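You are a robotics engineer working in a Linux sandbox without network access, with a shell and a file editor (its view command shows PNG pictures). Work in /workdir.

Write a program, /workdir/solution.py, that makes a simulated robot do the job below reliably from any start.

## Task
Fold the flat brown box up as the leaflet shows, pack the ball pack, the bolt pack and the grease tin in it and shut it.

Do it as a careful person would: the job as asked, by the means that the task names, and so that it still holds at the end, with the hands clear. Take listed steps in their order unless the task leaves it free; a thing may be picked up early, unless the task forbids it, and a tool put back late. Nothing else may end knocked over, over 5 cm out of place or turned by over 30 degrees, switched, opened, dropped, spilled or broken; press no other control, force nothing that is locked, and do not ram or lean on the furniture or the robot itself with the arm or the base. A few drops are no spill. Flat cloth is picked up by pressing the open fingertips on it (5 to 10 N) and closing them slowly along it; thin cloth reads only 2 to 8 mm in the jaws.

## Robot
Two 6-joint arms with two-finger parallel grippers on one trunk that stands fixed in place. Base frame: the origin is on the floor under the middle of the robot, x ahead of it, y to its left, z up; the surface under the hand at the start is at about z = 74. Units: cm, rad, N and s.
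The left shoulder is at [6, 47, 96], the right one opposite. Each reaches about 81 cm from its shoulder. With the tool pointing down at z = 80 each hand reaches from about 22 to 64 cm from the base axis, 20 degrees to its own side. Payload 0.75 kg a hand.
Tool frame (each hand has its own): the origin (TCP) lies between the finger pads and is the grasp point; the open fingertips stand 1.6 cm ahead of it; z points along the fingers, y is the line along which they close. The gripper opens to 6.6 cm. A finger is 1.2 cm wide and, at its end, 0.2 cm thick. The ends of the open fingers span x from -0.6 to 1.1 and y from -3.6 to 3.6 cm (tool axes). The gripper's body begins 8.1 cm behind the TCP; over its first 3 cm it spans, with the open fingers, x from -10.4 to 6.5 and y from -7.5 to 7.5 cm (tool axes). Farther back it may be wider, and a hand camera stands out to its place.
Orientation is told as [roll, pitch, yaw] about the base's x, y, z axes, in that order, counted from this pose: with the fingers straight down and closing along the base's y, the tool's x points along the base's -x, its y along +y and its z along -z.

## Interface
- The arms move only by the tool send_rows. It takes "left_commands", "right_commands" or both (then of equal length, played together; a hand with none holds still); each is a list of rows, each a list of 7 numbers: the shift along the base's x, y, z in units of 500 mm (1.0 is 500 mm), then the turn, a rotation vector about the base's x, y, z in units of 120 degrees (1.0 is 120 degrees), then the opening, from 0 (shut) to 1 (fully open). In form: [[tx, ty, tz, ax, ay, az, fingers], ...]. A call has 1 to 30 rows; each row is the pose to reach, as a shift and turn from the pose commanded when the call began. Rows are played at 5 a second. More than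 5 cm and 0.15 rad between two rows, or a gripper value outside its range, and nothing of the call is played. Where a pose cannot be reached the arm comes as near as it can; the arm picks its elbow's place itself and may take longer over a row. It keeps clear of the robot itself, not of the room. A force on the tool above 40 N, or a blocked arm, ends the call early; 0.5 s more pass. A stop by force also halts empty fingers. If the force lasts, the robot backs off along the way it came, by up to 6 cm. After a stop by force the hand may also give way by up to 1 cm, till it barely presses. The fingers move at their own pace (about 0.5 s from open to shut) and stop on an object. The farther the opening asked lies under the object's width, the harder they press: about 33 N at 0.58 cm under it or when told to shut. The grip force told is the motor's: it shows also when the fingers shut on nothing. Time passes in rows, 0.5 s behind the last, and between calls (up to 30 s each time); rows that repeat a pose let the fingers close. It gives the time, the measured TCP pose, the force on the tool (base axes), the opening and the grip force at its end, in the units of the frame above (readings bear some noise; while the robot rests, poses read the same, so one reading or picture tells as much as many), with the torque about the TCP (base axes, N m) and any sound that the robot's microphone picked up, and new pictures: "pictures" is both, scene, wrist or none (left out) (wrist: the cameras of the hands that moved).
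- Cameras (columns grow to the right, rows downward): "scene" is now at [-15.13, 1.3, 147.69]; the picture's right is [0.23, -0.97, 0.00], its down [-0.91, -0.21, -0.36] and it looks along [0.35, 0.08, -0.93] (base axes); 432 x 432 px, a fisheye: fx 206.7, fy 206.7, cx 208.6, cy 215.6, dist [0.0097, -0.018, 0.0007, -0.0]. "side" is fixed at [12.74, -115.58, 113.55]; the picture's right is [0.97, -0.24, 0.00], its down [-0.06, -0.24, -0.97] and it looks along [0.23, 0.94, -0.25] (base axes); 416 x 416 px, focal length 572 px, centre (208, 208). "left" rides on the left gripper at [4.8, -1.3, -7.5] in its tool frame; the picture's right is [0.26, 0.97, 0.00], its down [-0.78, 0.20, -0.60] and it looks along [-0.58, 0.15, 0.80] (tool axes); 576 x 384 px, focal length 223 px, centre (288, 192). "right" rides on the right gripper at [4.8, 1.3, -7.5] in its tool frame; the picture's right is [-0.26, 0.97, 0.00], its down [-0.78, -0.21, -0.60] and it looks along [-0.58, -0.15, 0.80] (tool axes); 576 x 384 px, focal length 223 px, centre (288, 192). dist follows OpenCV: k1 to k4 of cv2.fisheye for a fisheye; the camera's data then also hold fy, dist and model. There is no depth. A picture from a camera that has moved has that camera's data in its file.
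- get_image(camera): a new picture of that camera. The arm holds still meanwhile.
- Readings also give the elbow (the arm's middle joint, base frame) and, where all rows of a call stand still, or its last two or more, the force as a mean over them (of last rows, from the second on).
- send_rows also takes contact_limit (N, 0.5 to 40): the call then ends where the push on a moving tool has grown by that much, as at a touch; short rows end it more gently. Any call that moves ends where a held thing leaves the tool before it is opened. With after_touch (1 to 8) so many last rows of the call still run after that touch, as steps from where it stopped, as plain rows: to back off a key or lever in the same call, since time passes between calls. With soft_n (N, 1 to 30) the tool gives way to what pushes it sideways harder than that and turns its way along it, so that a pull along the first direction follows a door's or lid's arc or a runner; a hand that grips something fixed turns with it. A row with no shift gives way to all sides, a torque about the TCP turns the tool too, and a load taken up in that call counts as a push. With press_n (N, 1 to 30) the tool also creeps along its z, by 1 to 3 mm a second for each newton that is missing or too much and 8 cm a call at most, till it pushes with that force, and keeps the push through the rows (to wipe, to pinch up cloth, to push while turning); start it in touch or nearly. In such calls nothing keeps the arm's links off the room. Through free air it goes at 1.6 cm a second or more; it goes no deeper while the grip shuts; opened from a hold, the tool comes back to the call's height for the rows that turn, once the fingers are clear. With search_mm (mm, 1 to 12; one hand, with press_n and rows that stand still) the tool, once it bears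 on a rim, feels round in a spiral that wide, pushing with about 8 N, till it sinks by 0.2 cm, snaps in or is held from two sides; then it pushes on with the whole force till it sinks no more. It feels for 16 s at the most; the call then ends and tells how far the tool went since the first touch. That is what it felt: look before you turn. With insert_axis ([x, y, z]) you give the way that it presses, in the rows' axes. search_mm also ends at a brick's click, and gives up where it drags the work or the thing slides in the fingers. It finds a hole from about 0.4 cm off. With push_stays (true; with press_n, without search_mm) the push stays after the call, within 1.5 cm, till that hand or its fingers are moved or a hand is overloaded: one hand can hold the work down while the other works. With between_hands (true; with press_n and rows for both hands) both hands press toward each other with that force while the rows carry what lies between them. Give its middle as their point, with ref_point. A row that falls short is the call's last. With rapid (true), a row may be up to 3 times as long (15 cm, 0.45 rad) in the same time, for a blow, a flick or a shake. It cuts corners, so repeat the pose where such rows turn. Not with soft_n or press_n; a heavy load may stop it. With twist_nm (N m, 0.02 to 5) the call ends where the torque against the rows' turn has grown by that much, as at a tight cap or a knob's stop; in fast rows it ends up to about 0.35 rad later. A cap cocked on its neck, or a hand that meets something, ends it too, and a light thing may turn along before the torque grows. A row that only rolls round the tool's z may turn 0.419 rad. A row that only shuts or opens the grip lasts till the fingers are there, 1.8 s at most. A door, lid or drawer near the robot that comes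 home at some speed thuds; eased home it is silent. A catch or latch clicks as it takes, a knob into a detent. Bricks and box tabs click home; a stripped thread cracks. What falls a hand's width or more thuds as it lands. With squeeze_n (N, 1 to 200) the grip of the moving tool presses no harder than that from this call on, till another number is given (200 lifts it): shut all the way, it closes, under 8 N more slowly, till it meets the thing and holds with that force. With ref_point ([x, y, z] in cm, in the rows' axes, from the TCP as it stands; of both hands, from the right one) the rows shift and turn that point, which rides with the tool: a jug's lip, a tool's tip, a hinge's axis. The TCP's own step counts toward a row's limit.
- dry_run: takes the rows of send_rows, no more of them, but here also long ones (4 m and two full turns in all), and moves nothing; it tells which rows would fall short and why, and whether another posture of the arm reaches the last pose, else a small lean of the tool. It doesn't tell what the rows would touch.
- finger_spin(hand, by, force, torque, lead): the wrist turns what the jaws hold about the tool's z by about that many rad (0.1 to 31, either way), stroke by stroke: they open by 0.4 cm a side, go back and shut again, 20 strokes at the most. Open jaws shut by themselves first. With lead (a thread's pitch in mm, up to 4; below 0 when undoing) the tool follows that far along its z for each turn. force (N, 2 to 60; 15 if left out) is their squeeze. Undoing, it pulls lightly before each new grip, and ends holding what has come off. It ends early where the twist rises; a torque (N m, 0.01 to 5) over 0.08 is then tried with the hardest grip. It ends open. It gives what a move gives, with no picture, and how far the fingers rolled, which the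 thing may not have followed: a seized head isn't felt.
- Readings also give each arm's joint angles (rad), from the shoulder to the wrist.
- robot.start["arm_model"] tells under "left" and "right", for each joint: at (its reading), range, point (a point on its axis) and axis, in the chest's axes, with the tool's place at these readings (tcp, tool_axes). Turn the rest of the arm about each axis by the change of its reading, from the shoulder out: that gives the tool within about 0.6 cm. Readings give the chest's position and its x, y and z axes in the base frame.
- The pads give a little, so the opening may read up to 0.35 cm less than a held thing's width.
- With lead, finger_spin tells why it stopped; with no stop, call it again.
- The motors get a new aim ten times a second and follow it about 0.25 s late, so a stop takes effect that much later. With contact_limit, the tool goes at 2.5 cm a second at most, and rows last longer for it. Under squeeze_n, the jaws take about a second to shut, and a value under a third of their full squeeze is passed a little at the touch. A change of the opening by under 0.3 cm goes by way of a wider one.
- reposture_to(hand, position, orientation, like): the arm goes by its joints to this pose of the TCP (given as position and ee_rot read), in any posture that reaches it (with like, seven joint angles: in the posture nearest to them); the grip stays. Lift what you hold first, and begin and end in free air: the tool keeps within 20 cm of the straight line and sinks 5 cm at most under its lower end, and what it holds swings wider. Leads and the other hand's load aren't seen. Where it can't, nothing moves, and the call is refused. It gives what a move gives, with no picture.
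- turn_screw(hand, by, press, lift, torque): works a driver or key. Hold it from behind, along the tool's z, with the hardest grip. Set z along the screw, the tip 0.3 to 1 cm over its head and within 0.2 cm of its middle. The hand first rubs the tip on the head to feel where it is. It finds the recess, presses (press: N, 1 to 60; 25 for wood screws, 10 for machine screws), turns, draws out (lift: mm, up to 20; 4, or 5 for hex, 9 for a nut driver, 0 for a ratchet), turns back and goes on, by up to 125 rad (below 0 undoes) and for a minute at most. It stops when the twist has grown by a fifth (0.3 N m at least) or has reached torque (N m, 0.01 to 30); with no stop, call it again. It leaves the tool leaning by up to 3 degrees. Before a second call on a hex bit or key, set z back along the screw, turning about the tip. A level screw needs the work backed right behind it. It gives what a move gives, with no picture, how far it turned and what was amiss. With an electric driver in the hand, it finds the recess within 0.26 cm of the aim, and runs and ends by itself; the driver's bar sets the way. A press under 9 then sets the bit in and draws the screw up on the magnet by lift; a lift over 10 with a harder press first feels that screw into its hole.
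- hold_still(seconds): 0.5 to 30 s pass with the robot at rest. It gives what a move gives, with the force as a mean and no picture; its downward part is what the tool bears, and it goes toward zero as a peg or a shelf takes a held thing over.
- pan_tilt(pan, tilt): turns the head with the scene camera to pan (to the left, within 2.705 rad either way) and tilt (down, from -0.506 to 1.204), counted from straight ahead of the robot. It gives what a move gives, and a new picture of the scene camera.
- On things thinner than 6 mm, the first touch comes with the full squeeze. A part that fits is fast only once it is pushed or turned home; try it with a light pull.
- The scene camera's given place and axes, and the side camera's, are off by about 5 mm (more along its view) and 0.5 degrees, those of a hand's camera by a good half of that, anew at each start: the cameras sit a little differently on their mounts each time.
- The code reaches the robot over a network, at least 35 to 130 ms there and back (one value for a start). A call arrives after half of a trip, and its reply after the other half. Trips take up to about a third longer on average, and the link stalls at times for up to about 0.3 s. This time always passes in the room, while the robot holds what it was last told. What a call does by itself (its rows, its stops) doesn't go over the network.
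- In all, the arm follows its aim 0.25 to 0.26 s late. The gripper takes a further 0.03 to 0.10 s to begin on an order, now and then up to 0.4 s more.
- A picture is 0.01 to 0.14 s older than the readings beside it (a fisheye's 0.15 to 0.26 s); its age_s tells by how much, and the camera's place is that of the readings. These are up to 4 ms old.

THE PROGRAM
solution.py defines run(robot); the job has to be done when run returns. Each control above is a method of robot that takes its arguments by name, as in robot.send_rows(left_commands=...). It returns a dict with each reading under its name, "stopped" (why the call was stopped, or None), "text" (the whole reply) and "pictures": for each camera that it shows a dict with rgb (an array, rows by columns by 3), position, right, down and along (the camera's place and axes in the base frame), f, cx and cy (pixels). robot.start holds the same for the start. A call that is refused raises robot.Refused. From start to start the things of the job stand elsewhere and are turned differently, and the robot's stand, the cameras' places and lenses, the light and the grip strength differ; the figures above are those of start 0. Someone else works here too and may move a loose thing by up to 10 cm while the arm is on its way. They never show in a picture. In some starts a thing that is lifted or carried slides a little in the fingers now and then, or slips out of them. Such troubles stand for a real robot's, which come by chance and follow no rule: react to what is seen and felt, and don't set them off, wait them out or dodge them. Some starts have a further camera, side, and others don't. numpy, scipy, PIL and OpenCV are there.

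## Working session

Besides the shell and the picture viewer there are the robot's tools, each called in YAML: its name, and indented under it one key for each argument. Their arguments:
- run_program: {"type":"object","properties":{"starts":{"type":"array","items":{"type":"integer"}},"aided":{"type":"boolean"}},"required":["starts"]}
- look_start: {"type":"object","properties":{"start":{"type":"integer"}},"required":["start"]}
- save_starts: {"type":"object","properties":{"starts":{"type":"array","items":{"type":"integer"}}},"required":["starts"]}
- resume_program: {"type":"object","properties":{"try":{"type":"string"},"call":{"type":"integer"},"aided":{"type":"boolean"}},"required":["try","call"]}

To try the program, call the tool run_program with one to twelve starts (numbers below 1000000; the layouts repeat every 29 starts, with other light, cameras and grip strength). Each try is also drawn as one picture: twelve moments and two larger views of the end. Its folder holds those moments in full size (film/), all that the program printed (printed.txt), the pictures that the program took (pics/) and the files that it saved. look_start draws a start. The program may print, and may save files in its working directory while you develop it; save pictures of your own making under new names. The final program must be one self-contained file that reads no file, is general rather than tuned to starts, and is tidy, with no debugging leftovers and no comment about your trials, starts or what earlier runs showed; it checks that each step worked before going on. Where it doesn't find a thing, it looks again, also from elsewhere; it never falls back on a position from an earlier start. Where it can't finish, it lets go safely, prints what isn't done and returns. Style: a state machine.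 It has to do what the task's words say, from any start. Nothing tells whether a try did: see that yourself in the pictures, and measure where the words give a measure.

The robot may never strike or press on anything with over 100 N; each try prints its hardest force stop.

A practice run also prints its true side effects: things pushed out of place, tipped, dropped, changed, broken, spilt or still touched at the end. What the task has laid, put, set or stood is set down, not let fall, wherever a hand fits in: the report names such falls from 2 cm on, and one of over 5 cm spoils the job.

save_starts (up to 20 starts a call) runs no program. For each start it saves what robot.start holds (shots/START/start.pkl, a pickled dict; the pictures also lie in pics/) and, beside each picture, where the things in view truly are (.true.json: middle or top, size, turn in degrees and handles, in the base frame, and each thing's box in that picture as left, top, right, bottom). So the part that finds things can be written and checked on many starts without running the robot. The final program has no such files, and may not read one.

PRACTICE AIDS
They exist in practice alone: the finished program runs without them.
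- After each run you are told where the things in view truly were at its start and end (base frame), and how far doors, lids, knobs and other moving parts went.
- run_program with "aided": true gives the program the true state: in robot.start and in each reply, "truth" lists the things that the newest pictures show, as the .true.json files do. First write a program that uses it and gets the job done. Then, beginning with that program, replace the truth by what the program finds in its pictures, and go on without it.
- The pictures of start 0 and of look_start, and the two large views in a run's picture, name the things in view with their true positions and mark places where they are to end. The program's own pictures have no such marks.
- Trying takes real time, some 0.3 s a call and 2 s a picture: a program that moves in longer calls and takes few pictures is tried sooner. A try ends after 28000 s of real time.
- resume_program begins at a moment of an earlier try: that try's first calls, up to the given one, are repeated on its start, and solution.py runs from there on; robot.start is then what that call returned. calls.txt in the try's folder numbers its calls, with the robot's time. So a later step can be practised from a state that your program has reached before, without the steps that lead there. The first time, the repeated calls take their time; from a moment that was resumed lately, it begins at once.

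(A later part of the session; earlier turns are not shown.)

run_program:
  starts: [20,21,22,23,24,25,26,27,28,72,76,63]

```text
start 20: the program ran to its end; ended at 70 s after 36 calls; force stops 0; side effects: none; picture: runs/062_start20/film.png
truly, at the start (base frame, cm): flat brown box middle [43.7, -23.2, 74.1], turned 156.0 degrees; ball pack middle [66.2, 11.2, 75.0], turned 110.0 degrees; flat brown box inside top [43.7, -23.4, 74.3], turned 156.0 degrees; bolt pack middle [52.9, -0.8, 75.0], turned 49.0 degrees; grease tin middle [56.5, 10.2, 75.0], turned -149.0 degrees; flat brown box back wall middle [39.3, -33.1, 74.1], turned to -0.0 degrees (shut 90.0, open 0.0); flat brown box right back ear middle [29.0, -28.5, 74.1], turned to 0.0 degrees (shut 90.0, open 0.0); flat brown box right side middle [33.4, -18.6, 74.1], turned to -0.0 degrees (shut 90.0, open 0.0); flat brown box left back ear middle [49.7, -37.6, 74.1], turned to 0.0 degrees (shut 90.0, open 0.0); flat brown box lid middle [35.1, -42.5, 74.1], turned to -0.0 degrees (shut 90.0, open 0.0); flat brown box left side middle [54.1, -27.8, 74.1], turned to -0.0 degrees (shut 90.0, open 0.0); flat brown box right lid wing middle [25.6, -38.7, 74.1], turned to 0.0 degrees (shut 90.0, open 0.0); flat brown box left lid wing middle [44.4, -47.0, 74.1], turned to 0.0 degrees (shut 90.0, open 0.0); flat brown box front wall middle [48.1, -13.3, 74.1], turned to -0.0 degrees (shut 90.0, open 0.0); flat brown box right front ear middle [37.8, -8.8, 74.1], turned to -0.0 degrees (shut 90.0, open 0.0); flat brown box wall top middle [49.3, -10.6, 74.1], turned to -0.0 degrees (shut 90.0, open 0.0)
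truly, at the end (base frame, cm): flat brown box middle [43.7, -23.2, 74.1], turned 156.0 degrees; ball pack middle [66.2, 11.2, 75.0], turned 110.0 degrees; flat brown box inside top [43.7, -23.4, 74.3], turned 156.0 degrees; bolt pack middle [52.9, -0.8, 75.0], turned 49.0 degrees; grease tin middle [56.5, 10.2, 75.0], turned -149.0 degrees; flat brown box lid middle [35.1, -42.5, 74.1], turned to -0.0 degrees (shut 90.0, open 0.0); flat brown box right lid wing middle [25.6, -38.7, 74.1], turned to 0.0 degrees (shut 90.0, open 0.0); flat brown box back wall middle [39.3, -33.1, 74.1], turned to -0.0 degrees (shut 90.0, open 0.0); flat brown box lid flap middle [31.1, -51.5, 74.1], turned to 0.0 degrees (shut 90.0, open 0.0); flat brown box left lid wing middle [44.4, -47.0, 74.1], turned to 0.0 degrees (shut 90.0, open 0.0); flat brown box right back ear middle [29.0, -28.5, 74.1], turned to 0.0 degrees (shut 90.0, open 0.0); flat brown box right front ear middle [37.8, -8.8, 74.1], turned to -0.0 degrees (shut 90.0, open 0.0); flat brown box inner wall middle [50.5, -7.9, 74.1], turned to -0.0 degrees (shut 90.0, open 0.0); flat brown box left back ear middle [49.7, -37.6, 74.1], turned to 0.0 degrees (shut 90.0, open 0.0); flat brown box wall top middle [49.3, -10.6, 74.1], turned to -0.0 degrees (shut 90.0, open 0.0); flat brown box front wall middle [48.1, -13.3, 74.1], turned to -0.0 degrees (shut 90.0, open 0.0)
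truly, parts that move: flat brown box back wall turns from 90 (shut) to 0 (open) degrees: -0 at the start, -0 to -0 on the way, -0 at the end; flat brown box right back ear turns from 90 (shut) to 0 (open) degrees: 0 at the start, 0 to 0 on the way, 0 at the end; flat brown box right side turns from 90 (shut) to 0 (open) degrees: -0 at the start, -0 to -0 on the way, -0 at the end; flat brown box left back ear turns from 90 (shut) to 0 (open) degrees: 0 at the start, 0 to 0 on the way, 0 at the end; flat brown box lid turns from 90 (shut) to 0 (open) degrees: -0 at the start, -0 to -0 on the way, -0 at the end; flat brown box left side turns from 90 (shut) to 0 (open) degrees: -0 at the start, -0 to -0 on the way, -0 at the end; flat brown box right lid wing turns from 90 (shut) to 0 (open) degrees: 0 at the start, 0 to 0 on the way, 0 at the end; flat brown box left lid wing turns from 90 (shut) to 0 (open) degrees: 0 at the start, 0 to 0 on the way, 0 at the end
Trouble in 'find the box': a hand fell short
Trouble in 'find the box': a hand fell short
Trouble in 'find the box': a hand fell short
Trouble in 'find the box': a hand fell short
Not done: find the box, clear the way, fold up the far side, fold up the near side, fold in the back ears, clear the way again, fold in the front ears, fold up the front wall, roll the front wall over the ears, lock its tabs, fold the far wing, fold the near wing, fold the flap, raise the lid, pack the ball pack, pack the bolt pack, pack the grease tin, tip the lid over, tuck in the wings, tuck in the flap, press the lid shut, take the hands away and see that it stays shut

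start 21: the program ran to its end; ended at 66 s after 36 calls; force stops 0; side effects: none; picture: runs/062_start21/film.png
truly, at the start (base frame, cm): flat brown box middle [43.5, -19.5, 74.1], turned 161.0 degrees; ball pack middle [44.4, 12.3, 75.0], turned 61.0 degrees; flat brown box inside top [43.4, -19.7, 74.3], turned 161.0 degrees; bolt pack middle [51.4, 23.3, 75.0], turned -80.0 degrees; grease tin middle [54.1, 11.0, 75.0], turned -128.0 degrees; flat brown box right side middle [32.8, -15.9, 74.1], turned to -0.0 degrees (shut 90.0, open 0.0); flat brown box front wall middle [47.0, -9.3, 74.1], turned to -0.0 degrees (shut 90.0, open 0.0); flat brown box right front ear middle [36.3, -5.7, 74.1], turned to -0.0 degrees (shut 90.0, open 0.0); flat brown box back wall middle [40.0, -29.8, 74.1], turned to -0.0 degrees (shut 90.0, open 0.0); flat brown box right back ear middle [29.3, -26.0, 74.2], turned to 0.0 degrees (shut 90.0, open 0.0); flat brown box wall top middle [47.9, -6.5, 74.1], turned to 0.0 degrees (shut 90.0, open 0.0); flat brown box inner wall middle [48.9, -3.7, 74.1], turned to 0.0 degrees (shut 90.0, open 0.0); flat brown box left side middle [54.2, -23.2, 74.1], turned to -0.0 degrees (shut 90.0, open 0.0); flat brown box left front ear middle [57.6, -13.0, 74.1], turned to -0.0 degrees (shut 90.0, open 0.0); flat brown box left back ear middle [50.7, -33.4, 74.2], turned to 0.0 degrees (shut 90.0, open 0.0); flat brown box lid middle [36.6, -39.5, 74.1], turned to 0.0 degrees (shut 90.0, open 0.0)
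truly, at the end (base frame, cm): flat brown box middle [43.5, -19.5, 74.1], turned 161.0 degrees; ball pack middle [44.4, 12.3, 75.0], turned 61.0 degrees; flat brown box inside top [43.4, -19.7, 74.3], turned 161.0 degrees; bolt pack middle [51.4, 23.3, 75.0], turned -80.0 degrees; grease tin middle [54.1, 11.0, 75.0], turned -128.0 degrees; flat brown box lid middle [36.6, -39.5, 74.1], turned to 0.0 degrees (shut 90.0, open 0.0); flat brown box right front ear middle [36.3, -5.7, 74.1], turned to -0.0 degrees (shut 90.0, open 0.0); flat brown box back wall middle [40.0, -29.8, 74.1], turned to -0.0 degrees (shut 90.0, open 0.0); flat brown box right lid wing middle [26.8, -36.5, 74.1], turned to 0.0 degrees (shut 90.0, open 0.0); flat brown box lid flap middle [33.4, -48.8, 74.1], turned to 0.0 degrees (shut 90.0, open 0.0); flat brown box left lid wing middle [46.2, -43.2, 74.1], turned to 0.0 degrees (shut 90.0, open 0.0); flat brown box inner wall middle [48.9, -3.7, 74.1], turned to 0.0 degrees (shut 90.0, open 0.0); flat brown box wall top middle [47.9, -6.5, 74.1], turned to 0.0 degrees (shut 90.0, open 0.0); flat brown box right back ear middle [29.3, -26.0, 74.2], turned to 0.0 degrees (shut 90.0, open 0.0); flat brown box left back ear middle [50.7, -33.4, 74.2], turned to 0.0 degrees (shut 90.0, open 0.0); flat brown box front wall middle [47.0, -9.3, 74.1], turned to -0.0 degrees (shut 90.0, open 0.0)
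truly, parts that move: flat brown box right side turns from 90 (shut) to 0 (open) degrees: -0 at the start, -0 to -0 on the way, -0 at the end; flat brown box front wall turns from 90 (shut) to 0 (open) degrees: -0 at the start, -0 to -0 on the way, -0 at the end; flat brown box right front ear turns from 90 (shut) to 0 (open) degrees: -0 at the start, -0 to -0 on the way, -0 at the end; flat brown box back wall turns from 90 (shut) to 0 (open) degrees: -0 at the start, -0 to -0 on the way, -0 at the end; flat brown box right back ear turns from 90 (shut) to 0 (open) degrees: 0 at the start, 0 to 0 on the way, 0 at the end; flat brown box wall top turns from 90 (shut) to 0 (open) degrees: 0 at the start, 0 to 0 on the way, 0 at the end; flat brown box inner wall turns from 90 (shut) to 0 (open) degrees: 0 at the start, 0 to 0 on the way, 0 at the end; flat brown box left side turns from 90 (shut) to 0 (open) degrees: -0 at the start, -0 to -0 on the way, -0 at the end
Trouble in 'find the box': a hand fell short
Trouble in 'find the box': a hand fell short
Trouble in 'find the box': a hand fell short
Trouble in 'find the box': a hand fell short
Not done: find the box, clear the way, fold up the far side, fold up the near side, fold in the back ears, clear the way again, fold in the front ears, fold up the front wall, roll the front wall over the ears, lock its tabs, fold the far wing, fold the near wing, fold the flap, raise the lid, pack the ball pack, pack the bolt pack, pack the grease tin, tip the lid over, tuck in the wings, tuck in the flap, press the lid shut, take the hands away and see that it stays shut

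start 22: the program ran to its end; ended at 842 s after 430 calls; force stops 0; side effects: none; picture: runs/062_start22/film.png
truly, at the start (base frame, cm): flat brown box middle [46.8, -5.4, 74.1], turned -178.0 degrees; ball pack middle [41.3, 23.2, 75.0], turned -84.0 degrees; flat brown box inside top [46.8, -5.6, 74.3], turned -178.0 degrees; bolt pack middle [65.8, 18.9, 75.0], turned -9.0 degrees; grease tin middle [56.1, 26.3, 75.0], turned 86.0 degrees; flat brown box right side middle [35.5, -5.8, 74.1], turned to -0.0 degrees (shut 90.0, open 0.0); flat brown box right back ear middle [36.0, -16.6, 74.1], turned to 0.0 degrees (shut 90.0, open 0.0); flat brown box right front ear middle [35.1, 4.9, 74.1], turned to -0.0 degrees (shut 90.0, open 0.0); flat brown box back wall middle [47.3, -16.2, 74.1], turned to -0.0 degrees (shut 90.0, open 0.0); flat brown box right lid wing middle [37.4, -27.2, 74.1], turned to 0.0 degrees (shut 90.0, open 0.0); flat brown box front wall middle [46.4, 5.4, 74.1], turned to -0.0 degrees (shut 90.0, open 0.0); flat brown box wall top middle [46.3, 8.4, 74.1], turned to -0.0 degrees (shut 90.0, open 0.0); flat brown box lid middle [47.6, -26.5, 74.1], turned to 0.0 degrees (shut 90.0, open 0.0); flat brown box inner wall middle [46.2, 11.4, 74.1], turned to -0.0 degrees (shut 90.0, open 0.0); flat brown box left side middle [58.2, -5.0, 74.1], turned to -0.0 degrees (shut 90.0, open 0.0); flat brown box left back ear middle [58.5, -15.7, 74.1], turned to 0.0 degrees (shut 90.0, open 0.0)
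truly, at the end (base frame, cm): flat brown box middle [37.9, -4.0, 74.1], turned -173.0 degrees; ball pack middle [34.7, -1.4, 75.3], turned -85.0 degrees; flat brown box inside top [37.9, -4.2, 74.3], turned -173.0 degrees; bolt pack middle [40.8, -0.8, 75.3], turned -83.0 degrees; grease tin middle [38.4, -7.4, 75.3], turned 92.0 degrees; flat brown box wall top middle [36.9, 3.8, 79.5], turned to 89.4 degrees (shut 90.0, open 0.0); flat brown box front wall middle [36.9, 4.1, 76.8], turned to 89.5 degrees (shut 90.0, open 0.0); flat brown box right back ear middle [33.2, -12.5, 76.8], turned to 90.0 degrees (shut 90.0, open 0.0); flat brown box left front ear middle [42.6, 4.5, 76.8], turned to 89.6 degrees (shut 90.0, open 0.0); flat brown box back wall middle [38.9, -12.1, 76.8], turned to 90.4 degrees (shut 90.0, open 0.0); flat brown box inner wall middle [37.0, 3.4, 76.8], turned to 89.8 degrees (shut 90.0, open 0.0); flat brown box lid flap middle [37.0, 3.1, 76.6], turned to 88.2 degrees (shut 90.0, open 0.0); flat brown box right front ear middle [31.2, 3.1, 76.8], turned to 89.6 degrees (shut 90.0, open 0.0); flat brown box left back ear middle [44.5, -11.1, 76.8], turned to 90.0 degrees (shut 90.0, open 0.0); flat brown box lid middle [38.0, -4.5, 79.1], turned to 92.0 degrees (shut 90.0, open 0.0); flat brown box right lid wing middle [29.7, -5.2, 77.1], turned to 88.0 degrees (shut 90.0, open 0.0)
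truly, parts that move: flat brown box right side turns from 90 (shut) to 0 (open) degrees: -0 at the start, -0.5 to 152.1 on the way, 89.6 at the end; flat brown box right back ear turns from 90 (shut) to 0 (open) degrees: 0 at the start, -49.2 to 144.8 on the way, 90 at the end; flat brown box right front ear turns from 90 (shut) to 0 (open) degrees: -0 at the start, -49.2 to 145.1 on the way, 89.6 at the end; flat brown box back wall turns from 90 (shut) to 0 (open) degrees: -0 at the start, -0.7 to 90.5 on the way, 90.4 at the end; flat brown box right lid wing turns from 90 (shut) to 0 (open) degrees: 0 at the start, -2 to 116.1 on the way, 88 at the end; flat brown box front wall turns from 90 (shut) to 0 (open) degrees: -0 at the start, -0.3 to 90.5 on the way, 89.5 at the end; flat brown box wall top turns from 90 (shut) to 0 (open) degrees: -0 at the start, -0.3 to 97.6 on the way, 89.4 at the end; flat brown box lid turns from 90 (shut) to 0 (open) degrees: 0 at the start, -0.9 to 92 on the way, 92 at the end
The box is folded, packed and shut.

start 23: the program ran to its end; ended at 220 s after 126 calls; force stops 4, the hardest at 52 N; side effects: none; picture: runs/062_start23/film.png
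truly, at the start (base frame, cm): flat brown box middle [39.8, -19.7, 74.1], turned 176.0 degrees; ball pack middle [29.0, 14.4, 75.0], turned 83.0 degrees; flat brown box inside top [39.8, -19.9, 74.3], turned 176.0 degrees; bolt pack middle [55.1, 12.4, 75.0], turned -121.0 degrees; grease tin middle [44.1, 22.3, 75.0], turned 108.0 degrees; flat brown box front wall middle [40.5, -8.9, 74.1], turned to -0.0 degrees (shut 90.0, open 0.0); flat brown box wall top middle [40.7, -5.9, 74.1], turned to -0.0 degrees (shut 90.0, open 0.0); flat brown box inner wall middle [40.9, -3.0, 74.1], turned to -0.0 degrees (shut 90.0, open 0.0); flat brown box right front ear middle [29.2, -8.2, 74.1], turned to -0.0 degrees (shut 90.0, open 0.0); flat brown box right side middle [28.5, -19.0, 74.1], turned to -0.0 degrees (shut 90.0, open 0.0); flat brown box left front ear middle [51.7, -9.7, 74.1], turned to -0.0 degrees (shut 90.0, open 0.0); flat brown box left side middle [51.1, -20.4, 74.1], turned to -0.0 degrees (shut 90.0, open 0.0); flat brown box back wall middle [39.1, -30.5, 74.1], turned to -0.0 degrees (shut 90.0, open 0.0); leaflet middle [64.4, -18.7, 87.3], turned -92.0 degrees; flat brown box right back ear middle [27.8, -29.7, 74.1], turned to 0.0 degrees (shut 90.0, open 0.0); flat brown box left back ear middle [50.4, -31.2, 74.1], turned to 0.0 degrees (shut 90.0, open 0.0)
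truly, at the end (base frame, cm): flat brown box middle [42.0, -5.8, 74.2], turned 180.0 degrees; ball pack middle [30.7, 27.3, 75.0], turned 91.0 degrees; flat brown box inside top [42.0, -5.9, 74.3], turned 180.0 degrees; bolt pack middle [53.9, 27.1, 75.0], turned -89.0 degrees; grease tin middle [44.5, 29.5, 75.0], turned 108.0 degrees; leaflet middle [65.4, -18.3, 87.3], turned -90.0 degrees; flat brown box left back ear middle [53.3, -16.5, 74.2], turned to 0.0 degrees (shut 90.0, open 0.0); flat brown box front wall middle [42.0, 5.1, 74.2], turned to 0.0 degrees (shut 90.0, open 0.0); flat brown box right front ear middle [30.7, 5.0, 74.2], turned to 0.1 degrees (shut 90.0, open 0.0); flat brown box wall top middle [42.0, 8.0, 74.2], turned to 0.4 degrees (shut 90.0, open 0.0); flat brown box right side middle [30.7, -5.8, 74.2], turned to 0.1 degrees (shut 90.0, open 0.0); flat brown box left lid wing middle [52.2, -27.2, 74.2], turned to 0.2 degrees (shut 90.0, open 0.0); flat brown box back wall middle [42.0, -16.6, 74.2], turned to -0.0 degrees (shut 90.0, open 0.0); flat brown box inner wall middle [42.0, 11.0, 74.2], turned to 0.0 degrees (shut 90.0, open 0.0); flat brown box left side middle [53.3, -5.8, 74.2], turned to 0.3 degrees (shut 90.0, open 0.0); flat brown box lid middle [42.0, -26.9, 74.1], turned to 0.0 degrees (shut 90.0, open 0.0)
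truly, parts that move: flat brown box front wall turns from 90 (shut) to 0 (open) degrees: -0 at the start, -0 to -0 on the way, 0 at the end; flat brown box wall top turns from 90 (shut) to 0 (open) degrees: -0 at the start, -0 to 0.4 on the way, 0.4 at the end; flat brown box inner wall turns from 90 (shut) to 0 (open) degrees: -0 at the start, -0 to -0 on the way, 0 at the end; flat brown box right front ear turns from 90 (shut) to 0 (open) degrees: -0 at the start, -0 to 0.1 on the way, 0.1 at the end; flat brown box right side turns from 90 (shut) to 0 (open) degrees: -0 at the start, -0 to 0.1 on the way, 0.1 at the end; flat brown box left front ear turns from 90 (shut) to 0 (open) degrees: -0 at the start, -0 to 0.2 on the way, 0.1 at the end; flat brown box left side turns from 90 (shut) to 0 (open) degrees: -0 at the start, -0 to 0.3 on the way, 0.3 at the end; flat brown box back wall turns from 90 (shut) to 0 (open) degrees: -0 at the start, -0.1 to 0.1 on the way, -0 at the end
Trouble in 'fold up the far side': stopped in row 6 (right hand): the force on the tool passed its limit at 52 N (the readings are from after the stop); the commanded pose is now the measured one
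Trouble in 'fold up the far side': stopped in row 4 (right hand): the force on the tool passed its limit at 40 N (the readings are from after the stop); the commanded pose is now the measured one
Trouble in 'fold up the far side': stopped in row 4 (right hand): the force on the tool passed its limit at 40 N (the readings are from after the stop); the commanded pose is now the measured one
Trouble in 'fold up the far side': stopped in row 4 (right hand): the force on the tool passed its limit at 43 N (the readings are from after the stop); the commanded pose is now the measured one
Not done: fold up the far side, fold up the near side, fold in the back ears, clear the way again, fold in the front ears, fold up the front wall, roll the front wall over the ears, lock its tabs, fold the far wing, fold the near wing, fold the flap, raise the lid, pack the ball pack, pack the bolt pack, pack the grease tin, tip the lid over, tuck in the wings, tuck in the flap, press the lid shut, take the hands away and see that it stays shut

start 24: the program ran to its end; ended at 288 s after 222 calls; force stops 1, the hardest at 44 N; side effects: none; picture: runs/062_start24/film.png
truly, at the start (base frame, cm): flat brown box middle [29.1, -10.4, 74.1], turned 178.0 degrees; ball pack middle [37.6, 21.3, 75.0], turned -36.0 degrees; flat brown box inside top [29.1, -10.6, 74.3], turned 178.0 degrees; bolt pack middle [28.4, 16.9, 75.0], turned 145.0 degrees; grease tin middle [48.0, 25.9, 75.0], turned -176.0 degrees; flat brown box left side middle [40.4, -10.9, 74.1], turned to -0.0 degrees (shut 90.0, open 0.0); flat brown box left front ear middle [40.8, -0.1, 74.1], turned to -0.0 degrees (shut 90.0, open 0.0); flat brown box front wall middle [29.5, 0.4, 74.1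], turned to -0.0 degrees (shut 90.0, open 0.0); flat brown box wall top middle [29.6, 3.4, 74.1], turned to -0.0 degrees (shut 90.0, open 0.0); flat brown box inner wall middle [29.7, 6.3, 74.1], turned to -0.0 degrees (shut 90.0, open 0.0); flat brown box left back ear middle [39.9, -21.6, 74.1], turned to 0.0 degrees (shut 90.0, open 0.0); leaflet middle [59.7, -14.0, 87.3], turned -90.0 degrees; flat brown box back wall middle [28.6, -21.3, 74.1], turned to -0.0 degrees (shut 90.0, open 0.0); glue stick middle [65.0, 16.0, 78.8], turned -90.0 degrees; flat brown box lid middle [28.2, -31.5, 74.1], turned to 0.0 degrees (shut 90.0, open 0.0); flat brown box left lid wing middle [38.4, -32.3, 74.1], turned to 0.0 degrees (shut 90.0, open 0.0)
truly, at the end (base frame, cm): flat brown box middle [37.0, -5.7, 74.2], turned -180.0 degrees; ball pack middle [32.6, 27.3, 75.0], turned -91.0 degrees; flat brown box inside top [37.0, -5.9, 74.3], turned -180.0 degrees; bolt pack middle [27.5, 33.9, 75.0], turned 90.0 degrees; grease tin middle [42.6, 31.3, 75.0], turned -176.0 degrees; flat brown box inner wall middle [36.9, 11.1, 74.2], turned to -0.0 degrees (shut 90.0, open 0.0); flat brown box lid middle [37.1, -26.8, 74.1], turned to 0.1 degrees (shut 90.0, open 0.0); flat brown box wall top middle [37.0, 8.1, 74.2], turned to 1.1 degrees (shut 90.0, open 0.0); flat brown box lid flap middle [37.2, -36.7, 74.2], turned to 0.7 degrees (shut 90.0, open 0.0); flat brown box front wall middle [37.0, 5.1, 74.1], turned to 0.0 degrees (shut 90.0, open 0.0); flat brown box left lid wing middle [47.4, -27.1, 74.2], turned to 0.4 degrees (shut 90.0, open 0.0); flat brown box right lid wing middle [26.9, -27.2, 74.2], turned to 0.5 degrees (shut 90.0, open 0.0); flat brown box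 left front ear middle [48.3, 5.1, 74.2], turned to 0.2 degrees (shut 90.0, open 0.0); flat brown box right front ear middle [25.7, 5.0, 74.2], turned to 0.2 degrees (shut 90.0, open 0.0); flat brown box back wall middle [37.1, -16.5, 74.2], turned to -0.2 degrees (shut 90.0, open 0.0); flat brown box left back ear middle [48.4, -16.4, 74.2], turned to 0.2 degrees (shut 90.0, open 0.0)
truly, parts that move: flat brown box left side turns from 90 (shut) to 0 (open) degrees: -0 at the start, -0 to 0.7 on the way, 0.1 at the end; flat brown box left front ear turns from 90 (shut) to 0 (open) degrees: -0 at the start, -0 to 0.2 on the way, 0.2 at the end; flat brown box front wall turns from 90 (shut) to 0 (open) degrees: -0 at the start, -0.1 to -0 on the way, 0 at the end; flat brown box wall top turns from 90 (shut) to 0 (open) degrees: -0 at the start, -0 to 1.2 on the way, 1.1 at the end; flat brown box inner wall turns from 90 (shut) to 0 (open) degrees: -0 at the start, -0 to -0 on the way, -0 at the end; flat brown box left back ear turns from 90 (shut) to 0 (open) degrees: 0 at the start, 0 to 0.2 on the way, 0.2 at the end; flat brown box back wall turns from 90 (shut) to 0 (open) degrees: -0 at the start, -0.3 to -0 on the way, -0.2 at the end; flat brown box lid turns from 90 (shut) to 0 (open) degrees: 0 at the start, 0 to 0.2 on the way, 0.1 at the end
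Trouble in 'fold up the far side': the box doesn't slide into place
Trouble in 'fold up the far side': stopped in row 5 (right hand): the force on the tool passed its limit at 44 N (the readings are from after the stop); the commanded pose is now the measured one
Trouble in 'fold up the far side': the box doesn't slide into place
Trouble in 'fold up the far side': the box doesn't slide into place
Not done: fold up the far side, fold up the near side, fold in the back ears, clear the way again, fold in the front ears, fold up the front wall, roll the front wall over the ears, lock its tabs, fold the far wing, fold the near wing, fold the flap, raise the lid, pack the ball pack, pack the bolt pack, pack the grease tin, tip the lid over, tuck in the wings, tuck in the flap, press the lid shut, take the hands away and see that it stays shut

start 25: the program ran to its end; ended at 784 s after 411 calls; force stops 0; side effects: none; picture: runs/062_start25/film.png
truly, at the start (base frame, cm): flat brown box middle [37.1, -3.3, 74.1], turned 165.0 degrees; ball pack middle [45.2, 20.8, 75.0], turned -38.0 degrees; flat brown box inside top [37.0, -3.5, 74.3], turned 165.0 degrees; bolt pack middle [27.9, 23.4, 75.0], turned 118.0 degrees; grease tin middle [33.5, 34.7, 75.0], turned 127.0 degrees; flat brown box right side middle [26.2, -0.3, 74.1], turned to -0.0 degrees (shut 90.0, open 0.0); flat brown box back wall middle [34.2, -13.8, 74.1], turned to -0.0 degrees (shut 90.0, open 0.0); flat brown box front wall middle [40.0, 7.1, 74.1], turned to -0.0 degrees (shut 90.0, open 0.0); flat brown box left side middle [48.0, -6.3, 74.1], turned to -0.0 degrees (shut 90.0, open 0.0); flat brown box right back ear middle [23.3, -10.7, 74.1], turned to 0.0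 degrees (shut 90.0, open 0.0); flat brown box wall top middle [40.7, 10.0, 74.1], turned to -0.0 degrees (shut 90.0, open 0.0); flat brown box right front ear middle [29.0, 10.0, 74.1], turned to -0.0 degrees (shut 90.0, open 0.0); flat brown box left back ear middle [45.1, -16.7, 74.1], turned to 0.0 degrees (shut 90.0, open 0.0); flat brown box inner wall middle [41.5, 12.8, 74.1], turned to -0.0 degrees (shut 90.0, open 0.0); flat brown box left front ear middle [50.8, 4.0, 74.1], turned to -0.0 degrees (shut 90.0, open 0.0); flat brown box lid middle [31.5, -23.7, 74.1], turned to 0.0 degrees (shut 90.0, open 0.0)
truly, at the end (base frame, cm): flat brown box middle [38.0, -3.2, 74.1], turned -176.0 degrees; ball pack middle [34.9, -0.4, 75.3], turned -84.0 degrees; flat brown box inside top [38.0, -3.4, 74.3], turned -176.0 degrees; bolt pack middle [40.9, -0.1, 75.3], turned 92.0 degrees; grease tin middle [38.3, -6.6, 75.3], turned 129.0 degrees; flat brown box wall top middle [37.4, 4.6, 79.5], turned to 88.5 degrees (shut 90.0, open 0.0); flat brown box front wall middle [37.4, 4.9, 76.8], turned to 89.5 degrees (shut 90.0, open 0.0); flat brown box inner wall middle [37.4, 4.2, 76.9], turned to 90.7 degrees (shut 90.0, open 0.0); flat brown box back wall middle [38.6, -11.3, 76.8], turned to 90.5 degrees (shut 90.0, open 0.0); flat brown box left front ear middle [43.1, 5.0, 76.8], turned to 89.6 degrees (shut 90.0, open 0.0); flat brown box right front ear middle [31.7, 4.2, 76.8], turned to 89.6 degrees (shut 90.0, open 0.0); flat brown box lid flap middle [37.5, 3.9, 76.6], turned to 88.2 degrees (shut 90.0, open 0.0); flat brown box left back ear middle [44.3, -10.6, 76.8], turned to 90.0 degrees (shut 90.0, open 0.0); stapler arm middle [68.5, -44.1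, 78.1], turned to -0.0 degrees (shut 0.0, open 9.0); flat brown box lid middle [38.0, -3.7, 79.1], turned to 92.0 degrees (shut 90.0, open 0.0); masking tape middle [67.0, 34.0, 75.2], turned -90.0 degrees
truly, parts that move: flat brown box right side turns from 90 (shut) to 0 (open) degrees: -0 at the start, -0 to 153.4 on the way, 89.5 at the end; flat brown box back wall turns from 90 (shut) to 0 (open) degrees: -0 at the start, -0.8 to 90.5 on the way, 90.5 at the end; flat brown box front wall turns from 90 (shut) to 0 (open) degrees: -0 at the start, -0.8 to 90.5 on the way, 89.5 at the end; flat brown box left side turns from 90 (shut) to 0 (open) degrees: -0 at the start, -0 to 158.3 on the way, 89.9 at the end; flat brown box right back ear turns from 90 (shut) to 0 (open) degrees: 0 at the start, -54.1 to 144.8 on the way, 89.6 at the end; flat brown box wall top turns from 90 (shut) to 0 (open) degrees: -0 at the start, -0.3 to 97 on the way, 88.5 at the end; flat brown box right front ear turns from 90 (shut) to 0 (open) degrees: -0 at the start, -54.1 to 145.2 on the way, 89.6 at the end; flat brown box left back ear turns from 90 (shut) to 0 (open) degrees: 0 at the start, -67.1 to 146.4 on the way, 90 at the end
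Trouble in 'clear the way': stopped in row 15 (left hand): the held thing left the tool; the commanded pose is now the measured one
The box is folded, packed and shut.

start 26: the program ran to its end; ended at 793 s after 422 calls; force stops 0; side effects: none; picture: runs/062_start26/film.png
truly, at the start (base frame, cm): flat brown box middle [38.3, -17.2, 74.1], turned -178.0 degrees; ball pack middle [37.4, 23.7, 75.0], turned 119.0 degrees; flat brown box inside top [38.3, -17.3, 74.3], turned -178.0 degrees; bolt pack middle [33.8, 15.6, 75.0], turned 106.0 degrees; grease tin middle [55.1, 11.0, 75.0], turned -145.0 degrees; flat brown box front wall middle [37.9, -6.3, 74.1], turned to -0.0 degrees (shut 90.0, open 0.0); flat brown box right front ear middle [26.6, -6.9, 74.1], turned to -0.0 degrees (shut 90.0, open 0.0); flat brown box right side middle [27.0, -17.6, 74.1], turned to -0.0 degrees (shut 90.0, open 0.0); flat brown box wall top middle [37.7, -3.4, 74.1], turned to -0.0 degrees (shut 90.0, open 0.0); flat brown box inner wall middle [37.6, -0.4, 74.1], turned to -0.0 degrees (shut 90.0, open 0.0); flat brown box left front ear middle [49.1, -5.9, 74.1], turned to -0.0 degrees (shut 90.0, open 0.0); flat brown box left side middle [49.6, -16.7, 74.1], turned to -0.0 degrees (shut 90.0, open 0.0); flat brown box back wall middle [38.8, -28.0, 74.1], turned to -0.0 degrees (shut 90.0, open 0.0); flat brown box right back ear middle [27.5, -28.4, 74.1], turned to 0.0 degrees (shut 90.0, open 0.0); flat brown box left back ear middle [50.1, -27.4, 74.1], turned to 0.0 degrees (shut 90.0, open 0.0); leaflet middle [64.2, -19.6, 87.3], turned -93.0 degrees
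truly, at the end (base frame, cm): flat brown box middle [38.4, -3.1, 74.1], turned -173.0 degrees; ball pack middle [35.1, -0.5, 75.3], turned 97.0 degrees; flat brown box inside top [38.4, -3.2, 74.3], turned -173.0 degrees; bolt pack middle [41.2, 0.0, 75.3], turned 97.0 degrees; grease tin middle [38.8, -6.3, 75.3], turned -153.0 degrees; flat brown box wall top middle [37.4, 4.7, 79.5], turned to 88.7 degrees (shut 90.0, open 0.0); flat brown box front wall middle [37.4, 5.1, 76.8], turned to 89.5 degrees (shut 90.0, open 0.0); flat brown box left front ear middle [43.1, 5.4, 76.8], turned to 89.6 degrees (shut 90.0, open 0.0); flat brown box inner wall middle [37.5, 4.4, 76.9], turned to 90.5 degrees (shut 90.0, open 0.0); flat brown box right back ear middle [33.7, -11.5, 76.8], turned to 90.0 degrees (shut 90.0, open 0.0); flat brown box lid flap middle [37.5, 4.0, 76.6], turned to 88.2 degrees (shut 90.0, open 0.0); flat brown box back wall middle [39.4, -11.1, 76.8], turned to 90.4 degrees (shut 90.0, open 0.0); flat brown box right front ear middle [31.7, 4.0, 76.8], turned to 89.6 degrees (shut 90.0, open 0.0); flat brown box left back ear middle [45.0, -10.1, 76.8], turned to 90.0 degrees (shut 90.0, open 0.0); leaflet middle [65.4, -19.6, 87.3], turned -90.0 degrees; masking tape middle [67.0, 24.0, 75.2], turned -90.0 degrees
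truly, parts that move: flat brown box front wall turns from 90 (shut) to 0 (open) degrees: -0 at the start, -0.1 to 90.5 on the way, 89.5 at the end; flat brown box right front ear turns from 90 (shut) to 0 (open) degrees: -0 at the start, -52.4 to 145.2 on the way, 89.6 at the end; flat brown box right side turns from 90 (shut) to 0 (open) degrees: -0 at the start, -0 to 152.9 on the way, 89.6 at the end; flat brown box wall top turns from 90 (shut) to 0 (open) degrees: -0 at the start, -0.3 to 97.4 on the way, 88.7 at the end; flat brown box inner wall turns from 90 (shut) to 0 (open) degrees: -0 at the start, -0 to 109.2 on the way, 90.5 at the end; flat brown box left front ear turns from 90 (shut) to 0 (open) degrees: -0 at the start, -68.7 to 144.7 on the way, 89.6 at the end; flat brown box left side turns from 90 (shut) to 0 (open) degrees: -0 at the start, -0 to 158 on the way, 89.9 at the end; flat brown box back wall turns from 90 (shut) to 0 (open) degrees: -0 at the start, -1 to 90.5 on the way, 90.4 at the end
The box is folded, packed and shut.

start 27: the program ran to its end; ended at 888 s after 515 calls; force stops 0; side effects: none; picture: runs/062_start27/film.png
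truly, at the start (base frame, cm): flat brown box middle [39.2, -19.1, 74.1], turned -167.0 degrees; ball pack middle [30.9, 19.4, 75.0], turned 7.0 degrees; flat brown box inside top [39.3, -19.3, 74.3], turned -167.0 degrees; bolt pack middle [48.7, 10.9, 75.0], turned -26.0 degrees; grease tin middle [48.8, 1.8, 75.0], turned -12.0 degrees; flat brown box inner wall middle [35.3, -2.8, 74.1], turned to -0.0 degrees (shut 90.0, open 0.0); flat brown box wall top middle [36.0, -5.6, 74.1], turned to -0.0 degrees (shut 90.0, open 0.0); flat brown box front wall middle [36.7, -8.6, 74.1], turned to -0.0 degrees (shut 90.0, open 0.0); flat brown box right side middle [28.2, -21.7, 74.1], turned to 0.0 degrees (shut 90.0, open 0.0); flat brown box back wall middle [41.7, -29.6, 74.1], turned to -0.0 degrees (shut 90.0, open 0.0); flat brown box right back ear middle [30.7, -32.2, 74.1], turned to 0.0 degrees (shut 90.0, open 0.0); flat brown box left front ear middle [47.7, -6.0, 74.1], turned to -0.0 degrees (shut 90.0, open 0.0); flat brown box right front ear middle [25.7, -11.2, 74.1], turned to -0.0 degrees (shut 90.0, open 0.0); flat brown box left side middle [50.2, -16.5, 74.1], turned to -0.0 degrees (shut 90.0, open 0.0); flat brown box left back ear middle [52.7, -26.9, 74.1], turned to 0.0 degrees (shut 90.0, open 0.0); flat brown box lid middle [44.1, -39.6, 74.1], turned to 0.0 degrees (shut 90.0, open 0.0)
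truly, at the end (base frame, cm): flat brown box middle [39.2, -19.1, 74.1], turned -167.0 degrees; ball pack middle [39.1, 23.8, 75.0], turned -89.0 degrees; flat brown box inside top [39.3, -19.3, 74.3], turned -167.0 degrees; bolt pack middle [46.8, 24.1, 75.0], turned -89.0 degrees; grease tin middle [55.0, 24.7, 75.0], turned -26.0 degrees; flat brown box right lid wing middle [34.2, -42.3, 74.1], turned to 0.0 degrees (shut 90.0, open 0.0); flat brown box lid middle [44.1, -39.6, 74.1], turned to 0.0 degrees (shut 90.0, open 0.0); flat brown box lid flap middle [46.4, -49.2, 74.1], turned to 0.0 degrees (shut 90.0, open 0.0); flat brown box right back ear middle [30.7, -32.2, 74.1], turned to 0.0 degrees (shut 90.0, open 0.0); flat brown box back wall middle [41.7, -29.6, 74.1], turned to -0.0 degrees (shut 90.0, open 0.0); flat brown box left lid wing middle [54.2, -37.6, 74.1], turned to 0.0 degrees (shut 90.0, open 0.0); flat brown box left back ear middle [52.7, -26.9, 74.1], turned to 0.0 degrees (shut 90.0, open 0.0); flat brown box right side middle [28.2, -21.7, 74.1], turned to 0.0 degrees (shut 90.0, open 0.0); flat brown box inner wall middle [35.3, -2.8, 74.1], turned to -0.0 degrees (shut 90.0, open 0.0); flat brown box left side middle [50.2, -16.5, 74.1], turned to -0.0 degrees (shut 90.0, open 0.0); flat brown box wall top middle [36.0, -5.6, 74.1], turned to -0.0 degrees (shut 90.0, open 0.0)
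truly, parts that move: flat brown box inner wall turns from 90 (shut) to 0 (open) degrees: -0 at the start, -0 to -0 on the way, -0 at the end; flat brown box wall top turns from 90 (shut) to 0 (open) degrees: -0 at the start, -0 to -0 on the way, -0 at the end; flat brown box front wall turns from 90 (shut) to 0 (open) degrees: -0 at the start, -0 to -0 on the way, -0 at the end; flat brown box right side turns from 90 (shut) to 0 (open) degrees: 0 at the start, 0 to 0 on the way, 0 at the end; flat brown box back wall turns from 90 (shut) to 0 (open) degrees: -0 at the start, -0 to -0 on the way, -0 at the end; flat brown box right back ear turns from 90 (shut) to 0 (open) degrees: 0 at the start, 0 to 0 on the way, 0 at the end; flat brown box left front ear turns from 90 (shut) to 0 (open) degrees: -0 at the start, -0 to -0 on the way, -0 at the end; flat brown box right front ear turns from 90 (shut) to 0 (open) degrees: -0 at the start, -0 to -0 on the way, -0 at the end
Trouble in 'clear the way': the things to pack are still in the way
Trouble in 'clear the way': the things to pack are still in the way
Trouble in 'clear the way': the things to pack are still in the way
Trouble in 'clear the way': the things to pack are still in the way
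Not done: clear the way, fold up the far side, fold up the near side, fold in the back ears, clear the way again, fold in the front ears, fold up the front wall, roll the front wall over the ears, lock its tabs, fold the far wing, fold the near wing, fold the flap, raise the lid, pack the ball pack, pack the bolt pack, pack the grease tin, tip the lid over, tuck in the wings, tuck in the flap, press the lid shut, take the hands away and see that it stays shut

start 28: the program ran to its end; ended at 788 s after 401 calls; force stops 0; side effects: none; picture: runs/062_start28/film.png
truly, at the start (base frame, cm): flat brown box middle [39.8, -9.6, 74.1], turned 174.0 degrees; ball pack middle [30.2, 34.5, 75.0], turned -115.0 degrees; flat brown box inside top [39.7, -9.8, 74.3], turned 174.0 degrees; bolt pack middle [33.2, 20.2, 75.0], turned -69.0 degrees; grease tin middle [52.5, 18.8, 75.0], turned -171.0 degrees; flat brown box right side middle [28.5, -8.5, 74.1], turned to -0.0 degrees (shut 90.0, open 0.0); flat brown box front wall middle [40.8, 1.1, 74.1], turned to -0.0 degrees (shut 90.0, open 0.0); flat brown box right front ear middle [29.6, 2.2, 74.1], turned to -0.0 degrees (shut 90.0, open 0.0); flat brown box wall top middle [41.1, 4.1, 74.1], turned to -0.0 degrees (shut 90.0, open 0.0); flat brown box inner wall middle [41.4, 7.1, 74.1], turned to -0.0 degrees (shut 90.0, open 0.0); flat brown box back wall middle [38.7, -20.4, 74.1], turned to -0.0 degrees (shut 90.0, open 0.0); flat brown box right back ear middle [27.5, -19.2, 74.1], turned to 0.0 degrees (shut 90.0, open 0.0); flat brown box left side middle [51.0, -10.7, 74.1], turned to -0.0 degrees (shut 90.0, open 0.0); flat brown box left front ear middle [52.1, 0.0, 74.1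], turned to -0.0 degrees (shut 90.0, open 0.0); flat brown box left back ear middle [50.0, -21.4, 74.1], turned to 0.0 degrees (shut 90.0, open 0.0); leaflet middle [64.1, -11.8, 87.3], turned -92.0 degrees
truly, at the end (base frame, cm): flat brown box middle [38.5, -3.6, 74.1], turned -177.0 degrees; ball pack middle [35.4, -0.9, 75.3], turned -87.0 degrees; flat brown box inside top [38.6, -3.8, 74.3], turned -177.0 degrees; bolt pack middle [41.4, -0.5, 75.3], turned -87.0 degrees; grease tin middle [38.9, -7.3, 75.3], turned -167.0 degrees; flat brown box wall top middle [38.1, 4.3, 79.5], turned to 89.2 degrees (shut 90.0, open 0.0); flat brown box front wall middle [38.1, 4.6, 76.8], turned to 89.5 degrees (shut 90.0, open 0.0); flat brown box right back ear middle [33.3, -11.7, 76.8], turned to 90.0 degrees (shut 90.0, open 0.0); flat brown box back wall middle [39.0, -11.7, 76.8], turned to 90.5 degrees (shut 90.0, open 0.0); flat brown box inner wall middle [38.1, 3.9, 76.8], turned to 90.0 degrees (shut 90.0, open 0.0); flat brown box left front ear middle [43.8, 4.6, 76.8], turned to 89.6 degrees (shut 90.0, open 0.0); flat brown box right front ear middle [32.4, 3.9, 76.8], turned to 89.6 degrees (shut 90.0, open 0.0); flat brown box lid flap middle [38.1, 3.5, 76.6], turned to 88.2 degrees (shut 90.0, open 0.0); flat brown box left back ear middle [44.7, -11.1, 76.8], turned to 90.0 degrees (shut 90.0, open 0.0); masking tape middle [67.0, 34.0, 75.2], turned -90.0 degrees; stapler arm middle [68.5, -44.1, 78.1], turned to -0.0 degrees (shut 0.0, open 9.0)
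truly, parts that move: flat brown box right side turns from 90 (shut) to 0 (open) degrees: -0 at the start, -0 to 152.4 on the way, 89.5 at the end; flat brown box front wall turns from 90 (shut) to 0 (open) degrees: -0 at the start, -0.7 to 90.5 on the way, 89.5 at the end; flat brown box right front ear turns from 90 (shut) to 0 (open) degrees: -0 at the start, -50.5 to 145.2 on the way, 89.6 at the end; flat brown box wall top turns from 90 (shut) to 0 (open) degrees: -0 at the start, -0.2 to 97.5 on the way, 89.2 at the end; flat brown box inner wall turns from 90 (shut) to 0 (open) degrees: -0 at the start, -0 to 100.2 on the way, 90 at the end; flat brown box back wall turns from 90 (shut) to 0 (open) degrees: -0 at the start, -1.7 to 90.5 on the way, 90.5 at the end; flat brown box right back ear turns from 90 (shut) to 0 (open) degrees: 0 at the start, -50.5 to 144.4 on the way, 90 at the end; flat brown box left side turns from 90 (shut) to 0 (open) degrees: -0 at the start, -0 to 158.4 on the way, 89.5 at the end
The box is folded, packed and shut.

start 72: the program ran to its end; ended at 858 s after 462 calls; force stops 0; side effects: none; picture: runs/062_start72/film.png
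truly, at the start (base frame, cm): flat brown box middle [37.7, -11.0, 74.1], turned 156.0 degrees; ball pack middle [54.6, 10.7, 75.0], turned -11.0 degrees; flat brown box inside top [37.7, -11.1, 74.3], turned 156.0 degrees; bolt pack middle [31.2, 14.7, 75.0], turned 140.0 degrees; grease tin middle [40.7, 17.2, 75.0], turned -151.0 degrees; flat brown box right side middle [27.4, -6.5, 74.1], turned to -0.0 degrees (shut 90.0, open 0.0); flat brown box front wall middle [42.1, -1.1, 74.1], turned to -0.0 degrees (shut 90.0, open 0.0); flat brown box back wall middle [33.4, -20.9, 74.1], turned to -0.0 degrees (shut 90.0, open 0.0); flat brown box right front ear middle [31.7, 3.4, 74.1], turned to -0.0 degrees (shut 90.0, open 0.0); flat brown box right back ear middle [23.1, -16.3, 74.1], turned to 0.0 degrees (shut 90.0, open 0.0); flat brown box wall top middle [43.3, 1.7, 74.1], turned to -0.0 degrees (shut 90.0, open 0.0); flat brown box left side middle [48.1, -15.5, 74.1], turned to -0.0 degrees (shut 90.0, open 0.0); flat brown box inner wall middle [44.4, 4.4, 74.1], turned to -0.0 degrees (shut 90.0, open 0.0); flat brown box left front ear middle [52.4, -5.7, 74.1], turned to -0.0 degrees (shut 90.0, open 0.0); flat brown box left back ear middle [43.8, -25.4, 74.1], turned to 0.0 degrees (shut 90.0, open 0.0); flat brown box lid middle [29.3, -30.4, 74.1], turned to 0.0 degrees (shut 90.0, open 0.0)
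truly, at the end (base frame, cm): flat brown box middle [38.4, -3.2, 74.1], turned -170.0 degrees; ball pack middle [34.9, -0.9, 75.3], turned -80.0 degrees; flat brown box inside top [38.4, -3.4, 74.3], turned -170.0 degrees; bolt pack middle [41.0, 0.2, 75.3], turned 100.0 degrees; grease tin middle [38.9, -6.6, 75.3], turned -143.0 degrees; flat brown box wall top middle [37.0, 4.5, 79.5], turned to 88.8 degrees (shut 90.0, open 0.0); flat brown box front wall middle [36.9, 4.8, 76.8], turned to 89.5 degrees (shut 90.0, open 0.0); flat brown box left front ear middle [42.6, 5.5, 76.8], turned to 89.6 degrees (shut 90.0, open 0.0); flat brown box inner wall middle [37.0, 4.1, 76.9], turned to 90.5 degrees (shut 90.0, open 0.0); flat brown box back wall middle [39.8, -11.2, 76.8], turned to 90.4 degrees (shut 90.0, open 0.0); flat brown box lid flap middle [37.1, 3.8, 76.6], turned to 88.2 degrees (shut 90.0, open 0.0); flat brown box right front ear middle [31.3, 3.5, 76.8], turned to 89.6 degrees (shut 90.0, open 0.0); flat brown box left back ear middle [45.4, -9.9, 76.8], turned to 90.0 degrees (shut 90.0, open 0.0); leaflet middle [65.4, -21.1, 87.3], turned -90.0 degrees; masking tape middle [67.0, 24.0, 75.2], turned -90.0 degrees; flat brown box lid middle [38.4, -3.7, 79.1], turned to 92.0 degrees (shut 90.0, open 0.0)
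truly, parts that move: flat brown box right side turns from 90 (shut) to 0 (open) degrees: -0 at the start, -0 to 152.6 on the way, 89.5 at the end; flat brown box front wall turns from 90 (shut) to 0 (open) degrees: -0 at the start, -0.1 to 90.5 on the way, 89.5 at the end; flat brown box back wall turns from 90 (shut) to 0 (open) degrees: -0 at the start, -1.4 to 90.5 on the way, 90.4 at the end; flat brown box right front ear turns from 90 (shut) to 0 (open) degrees: -0 at the start, -51.2 to 145.1 on the way, 89.6 at the end; flat brown box right back ear turns from 90 (shut) to 0 (open) degrees: 0 at the start, -51.2 to 144.6 on the way, 89.5 at the end; flat brown box wall top turns from 90 (shut) to 0 (open) degrees: -0 at the start, -0.4 to 96.9 on the way, 88.8 at the end; flat brown box left side turns from 90 (shut) to 0 (open) degrees: -0 at the start, -0 to 158 on the way, 89.8 at the end; flat brown box inner wall turns from 90 (shut) to 0 (open) degrees: -0 at the start, -0.2 to 109.6 on the way, 90.5 at the end
Trouble in 'clear the way': stopped in row 8 (left hand): the held thing left the tool; the commanded pose is now the measured one
The box is folded, packed and shut.

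start 76: the program ran to its end; ended at 757 s after 397 calls; force stops 0; side effects: none; picture: runs/062_start76/film.png
truly, at the start (base frame, cm): flat brown box middle [45.2, -8.1, 74.1], turned -172.0 degrees; ball pack middle [33.9, 22.5, 75.0], turned -77.0 degrees; flat brown box inside top [45.2, -8.3, 74.3], turned -172.0 degrees; bolt pack middle [39.7, 14.8, 75.0], turned -101.0 degrees; grease tin middle [61.4, 27.2, 75.0], turned 112.0 degrees; flat brown box right side middle [34.0, -9.7, 74.1], turned to -0.0 degrees (shut 90.0, open 0.0); flat brown box right front ear middle [32.5, 1.0, 74.1], turned to -0.0 degrees (shut 90.0, open 0.0); flat brown box right back ear middle [35.5, -20.3, 74.1], turned to 0.0 degrees (shut 90.0, open 0.0); flat brown box front wall middle [43.7, 2.6, 74.1], turned to -0.0 degrees (shut 90.0, open 0.0); flat brown box wall top middle [43.2, 5.6, 74.1], turned to -0.0 degrees (shut 90.0, open 0.0); flat brown box inner wall middle [42.8, 8.5, 74.1], turned to -0.0 degrees (shut 90.0, open 0.0); flat brown box back wall middle [46.7, -18.8, 74.1], turned to -0.0 degrees (shut 90.0, open 0.0); flat brown box left side middle [56.4, -6.5, 74.1], turned to -0.0 degrees (shut 90.0, open 0.0); flat brown box left front ear middle [54.9, 4.2, 74.1], turned to -0.0 degrees (shut 90.0, open 0.0); flat brown box right lid wing middle [38.1, -30.8, 74.1], turned to 0.0 degrees (shut 90.0, open 0.0); flat brown box left back ear middle [57.9, -17.1, 74.1], turned to 0.0 degrees (shut 90.0, open 0.0)
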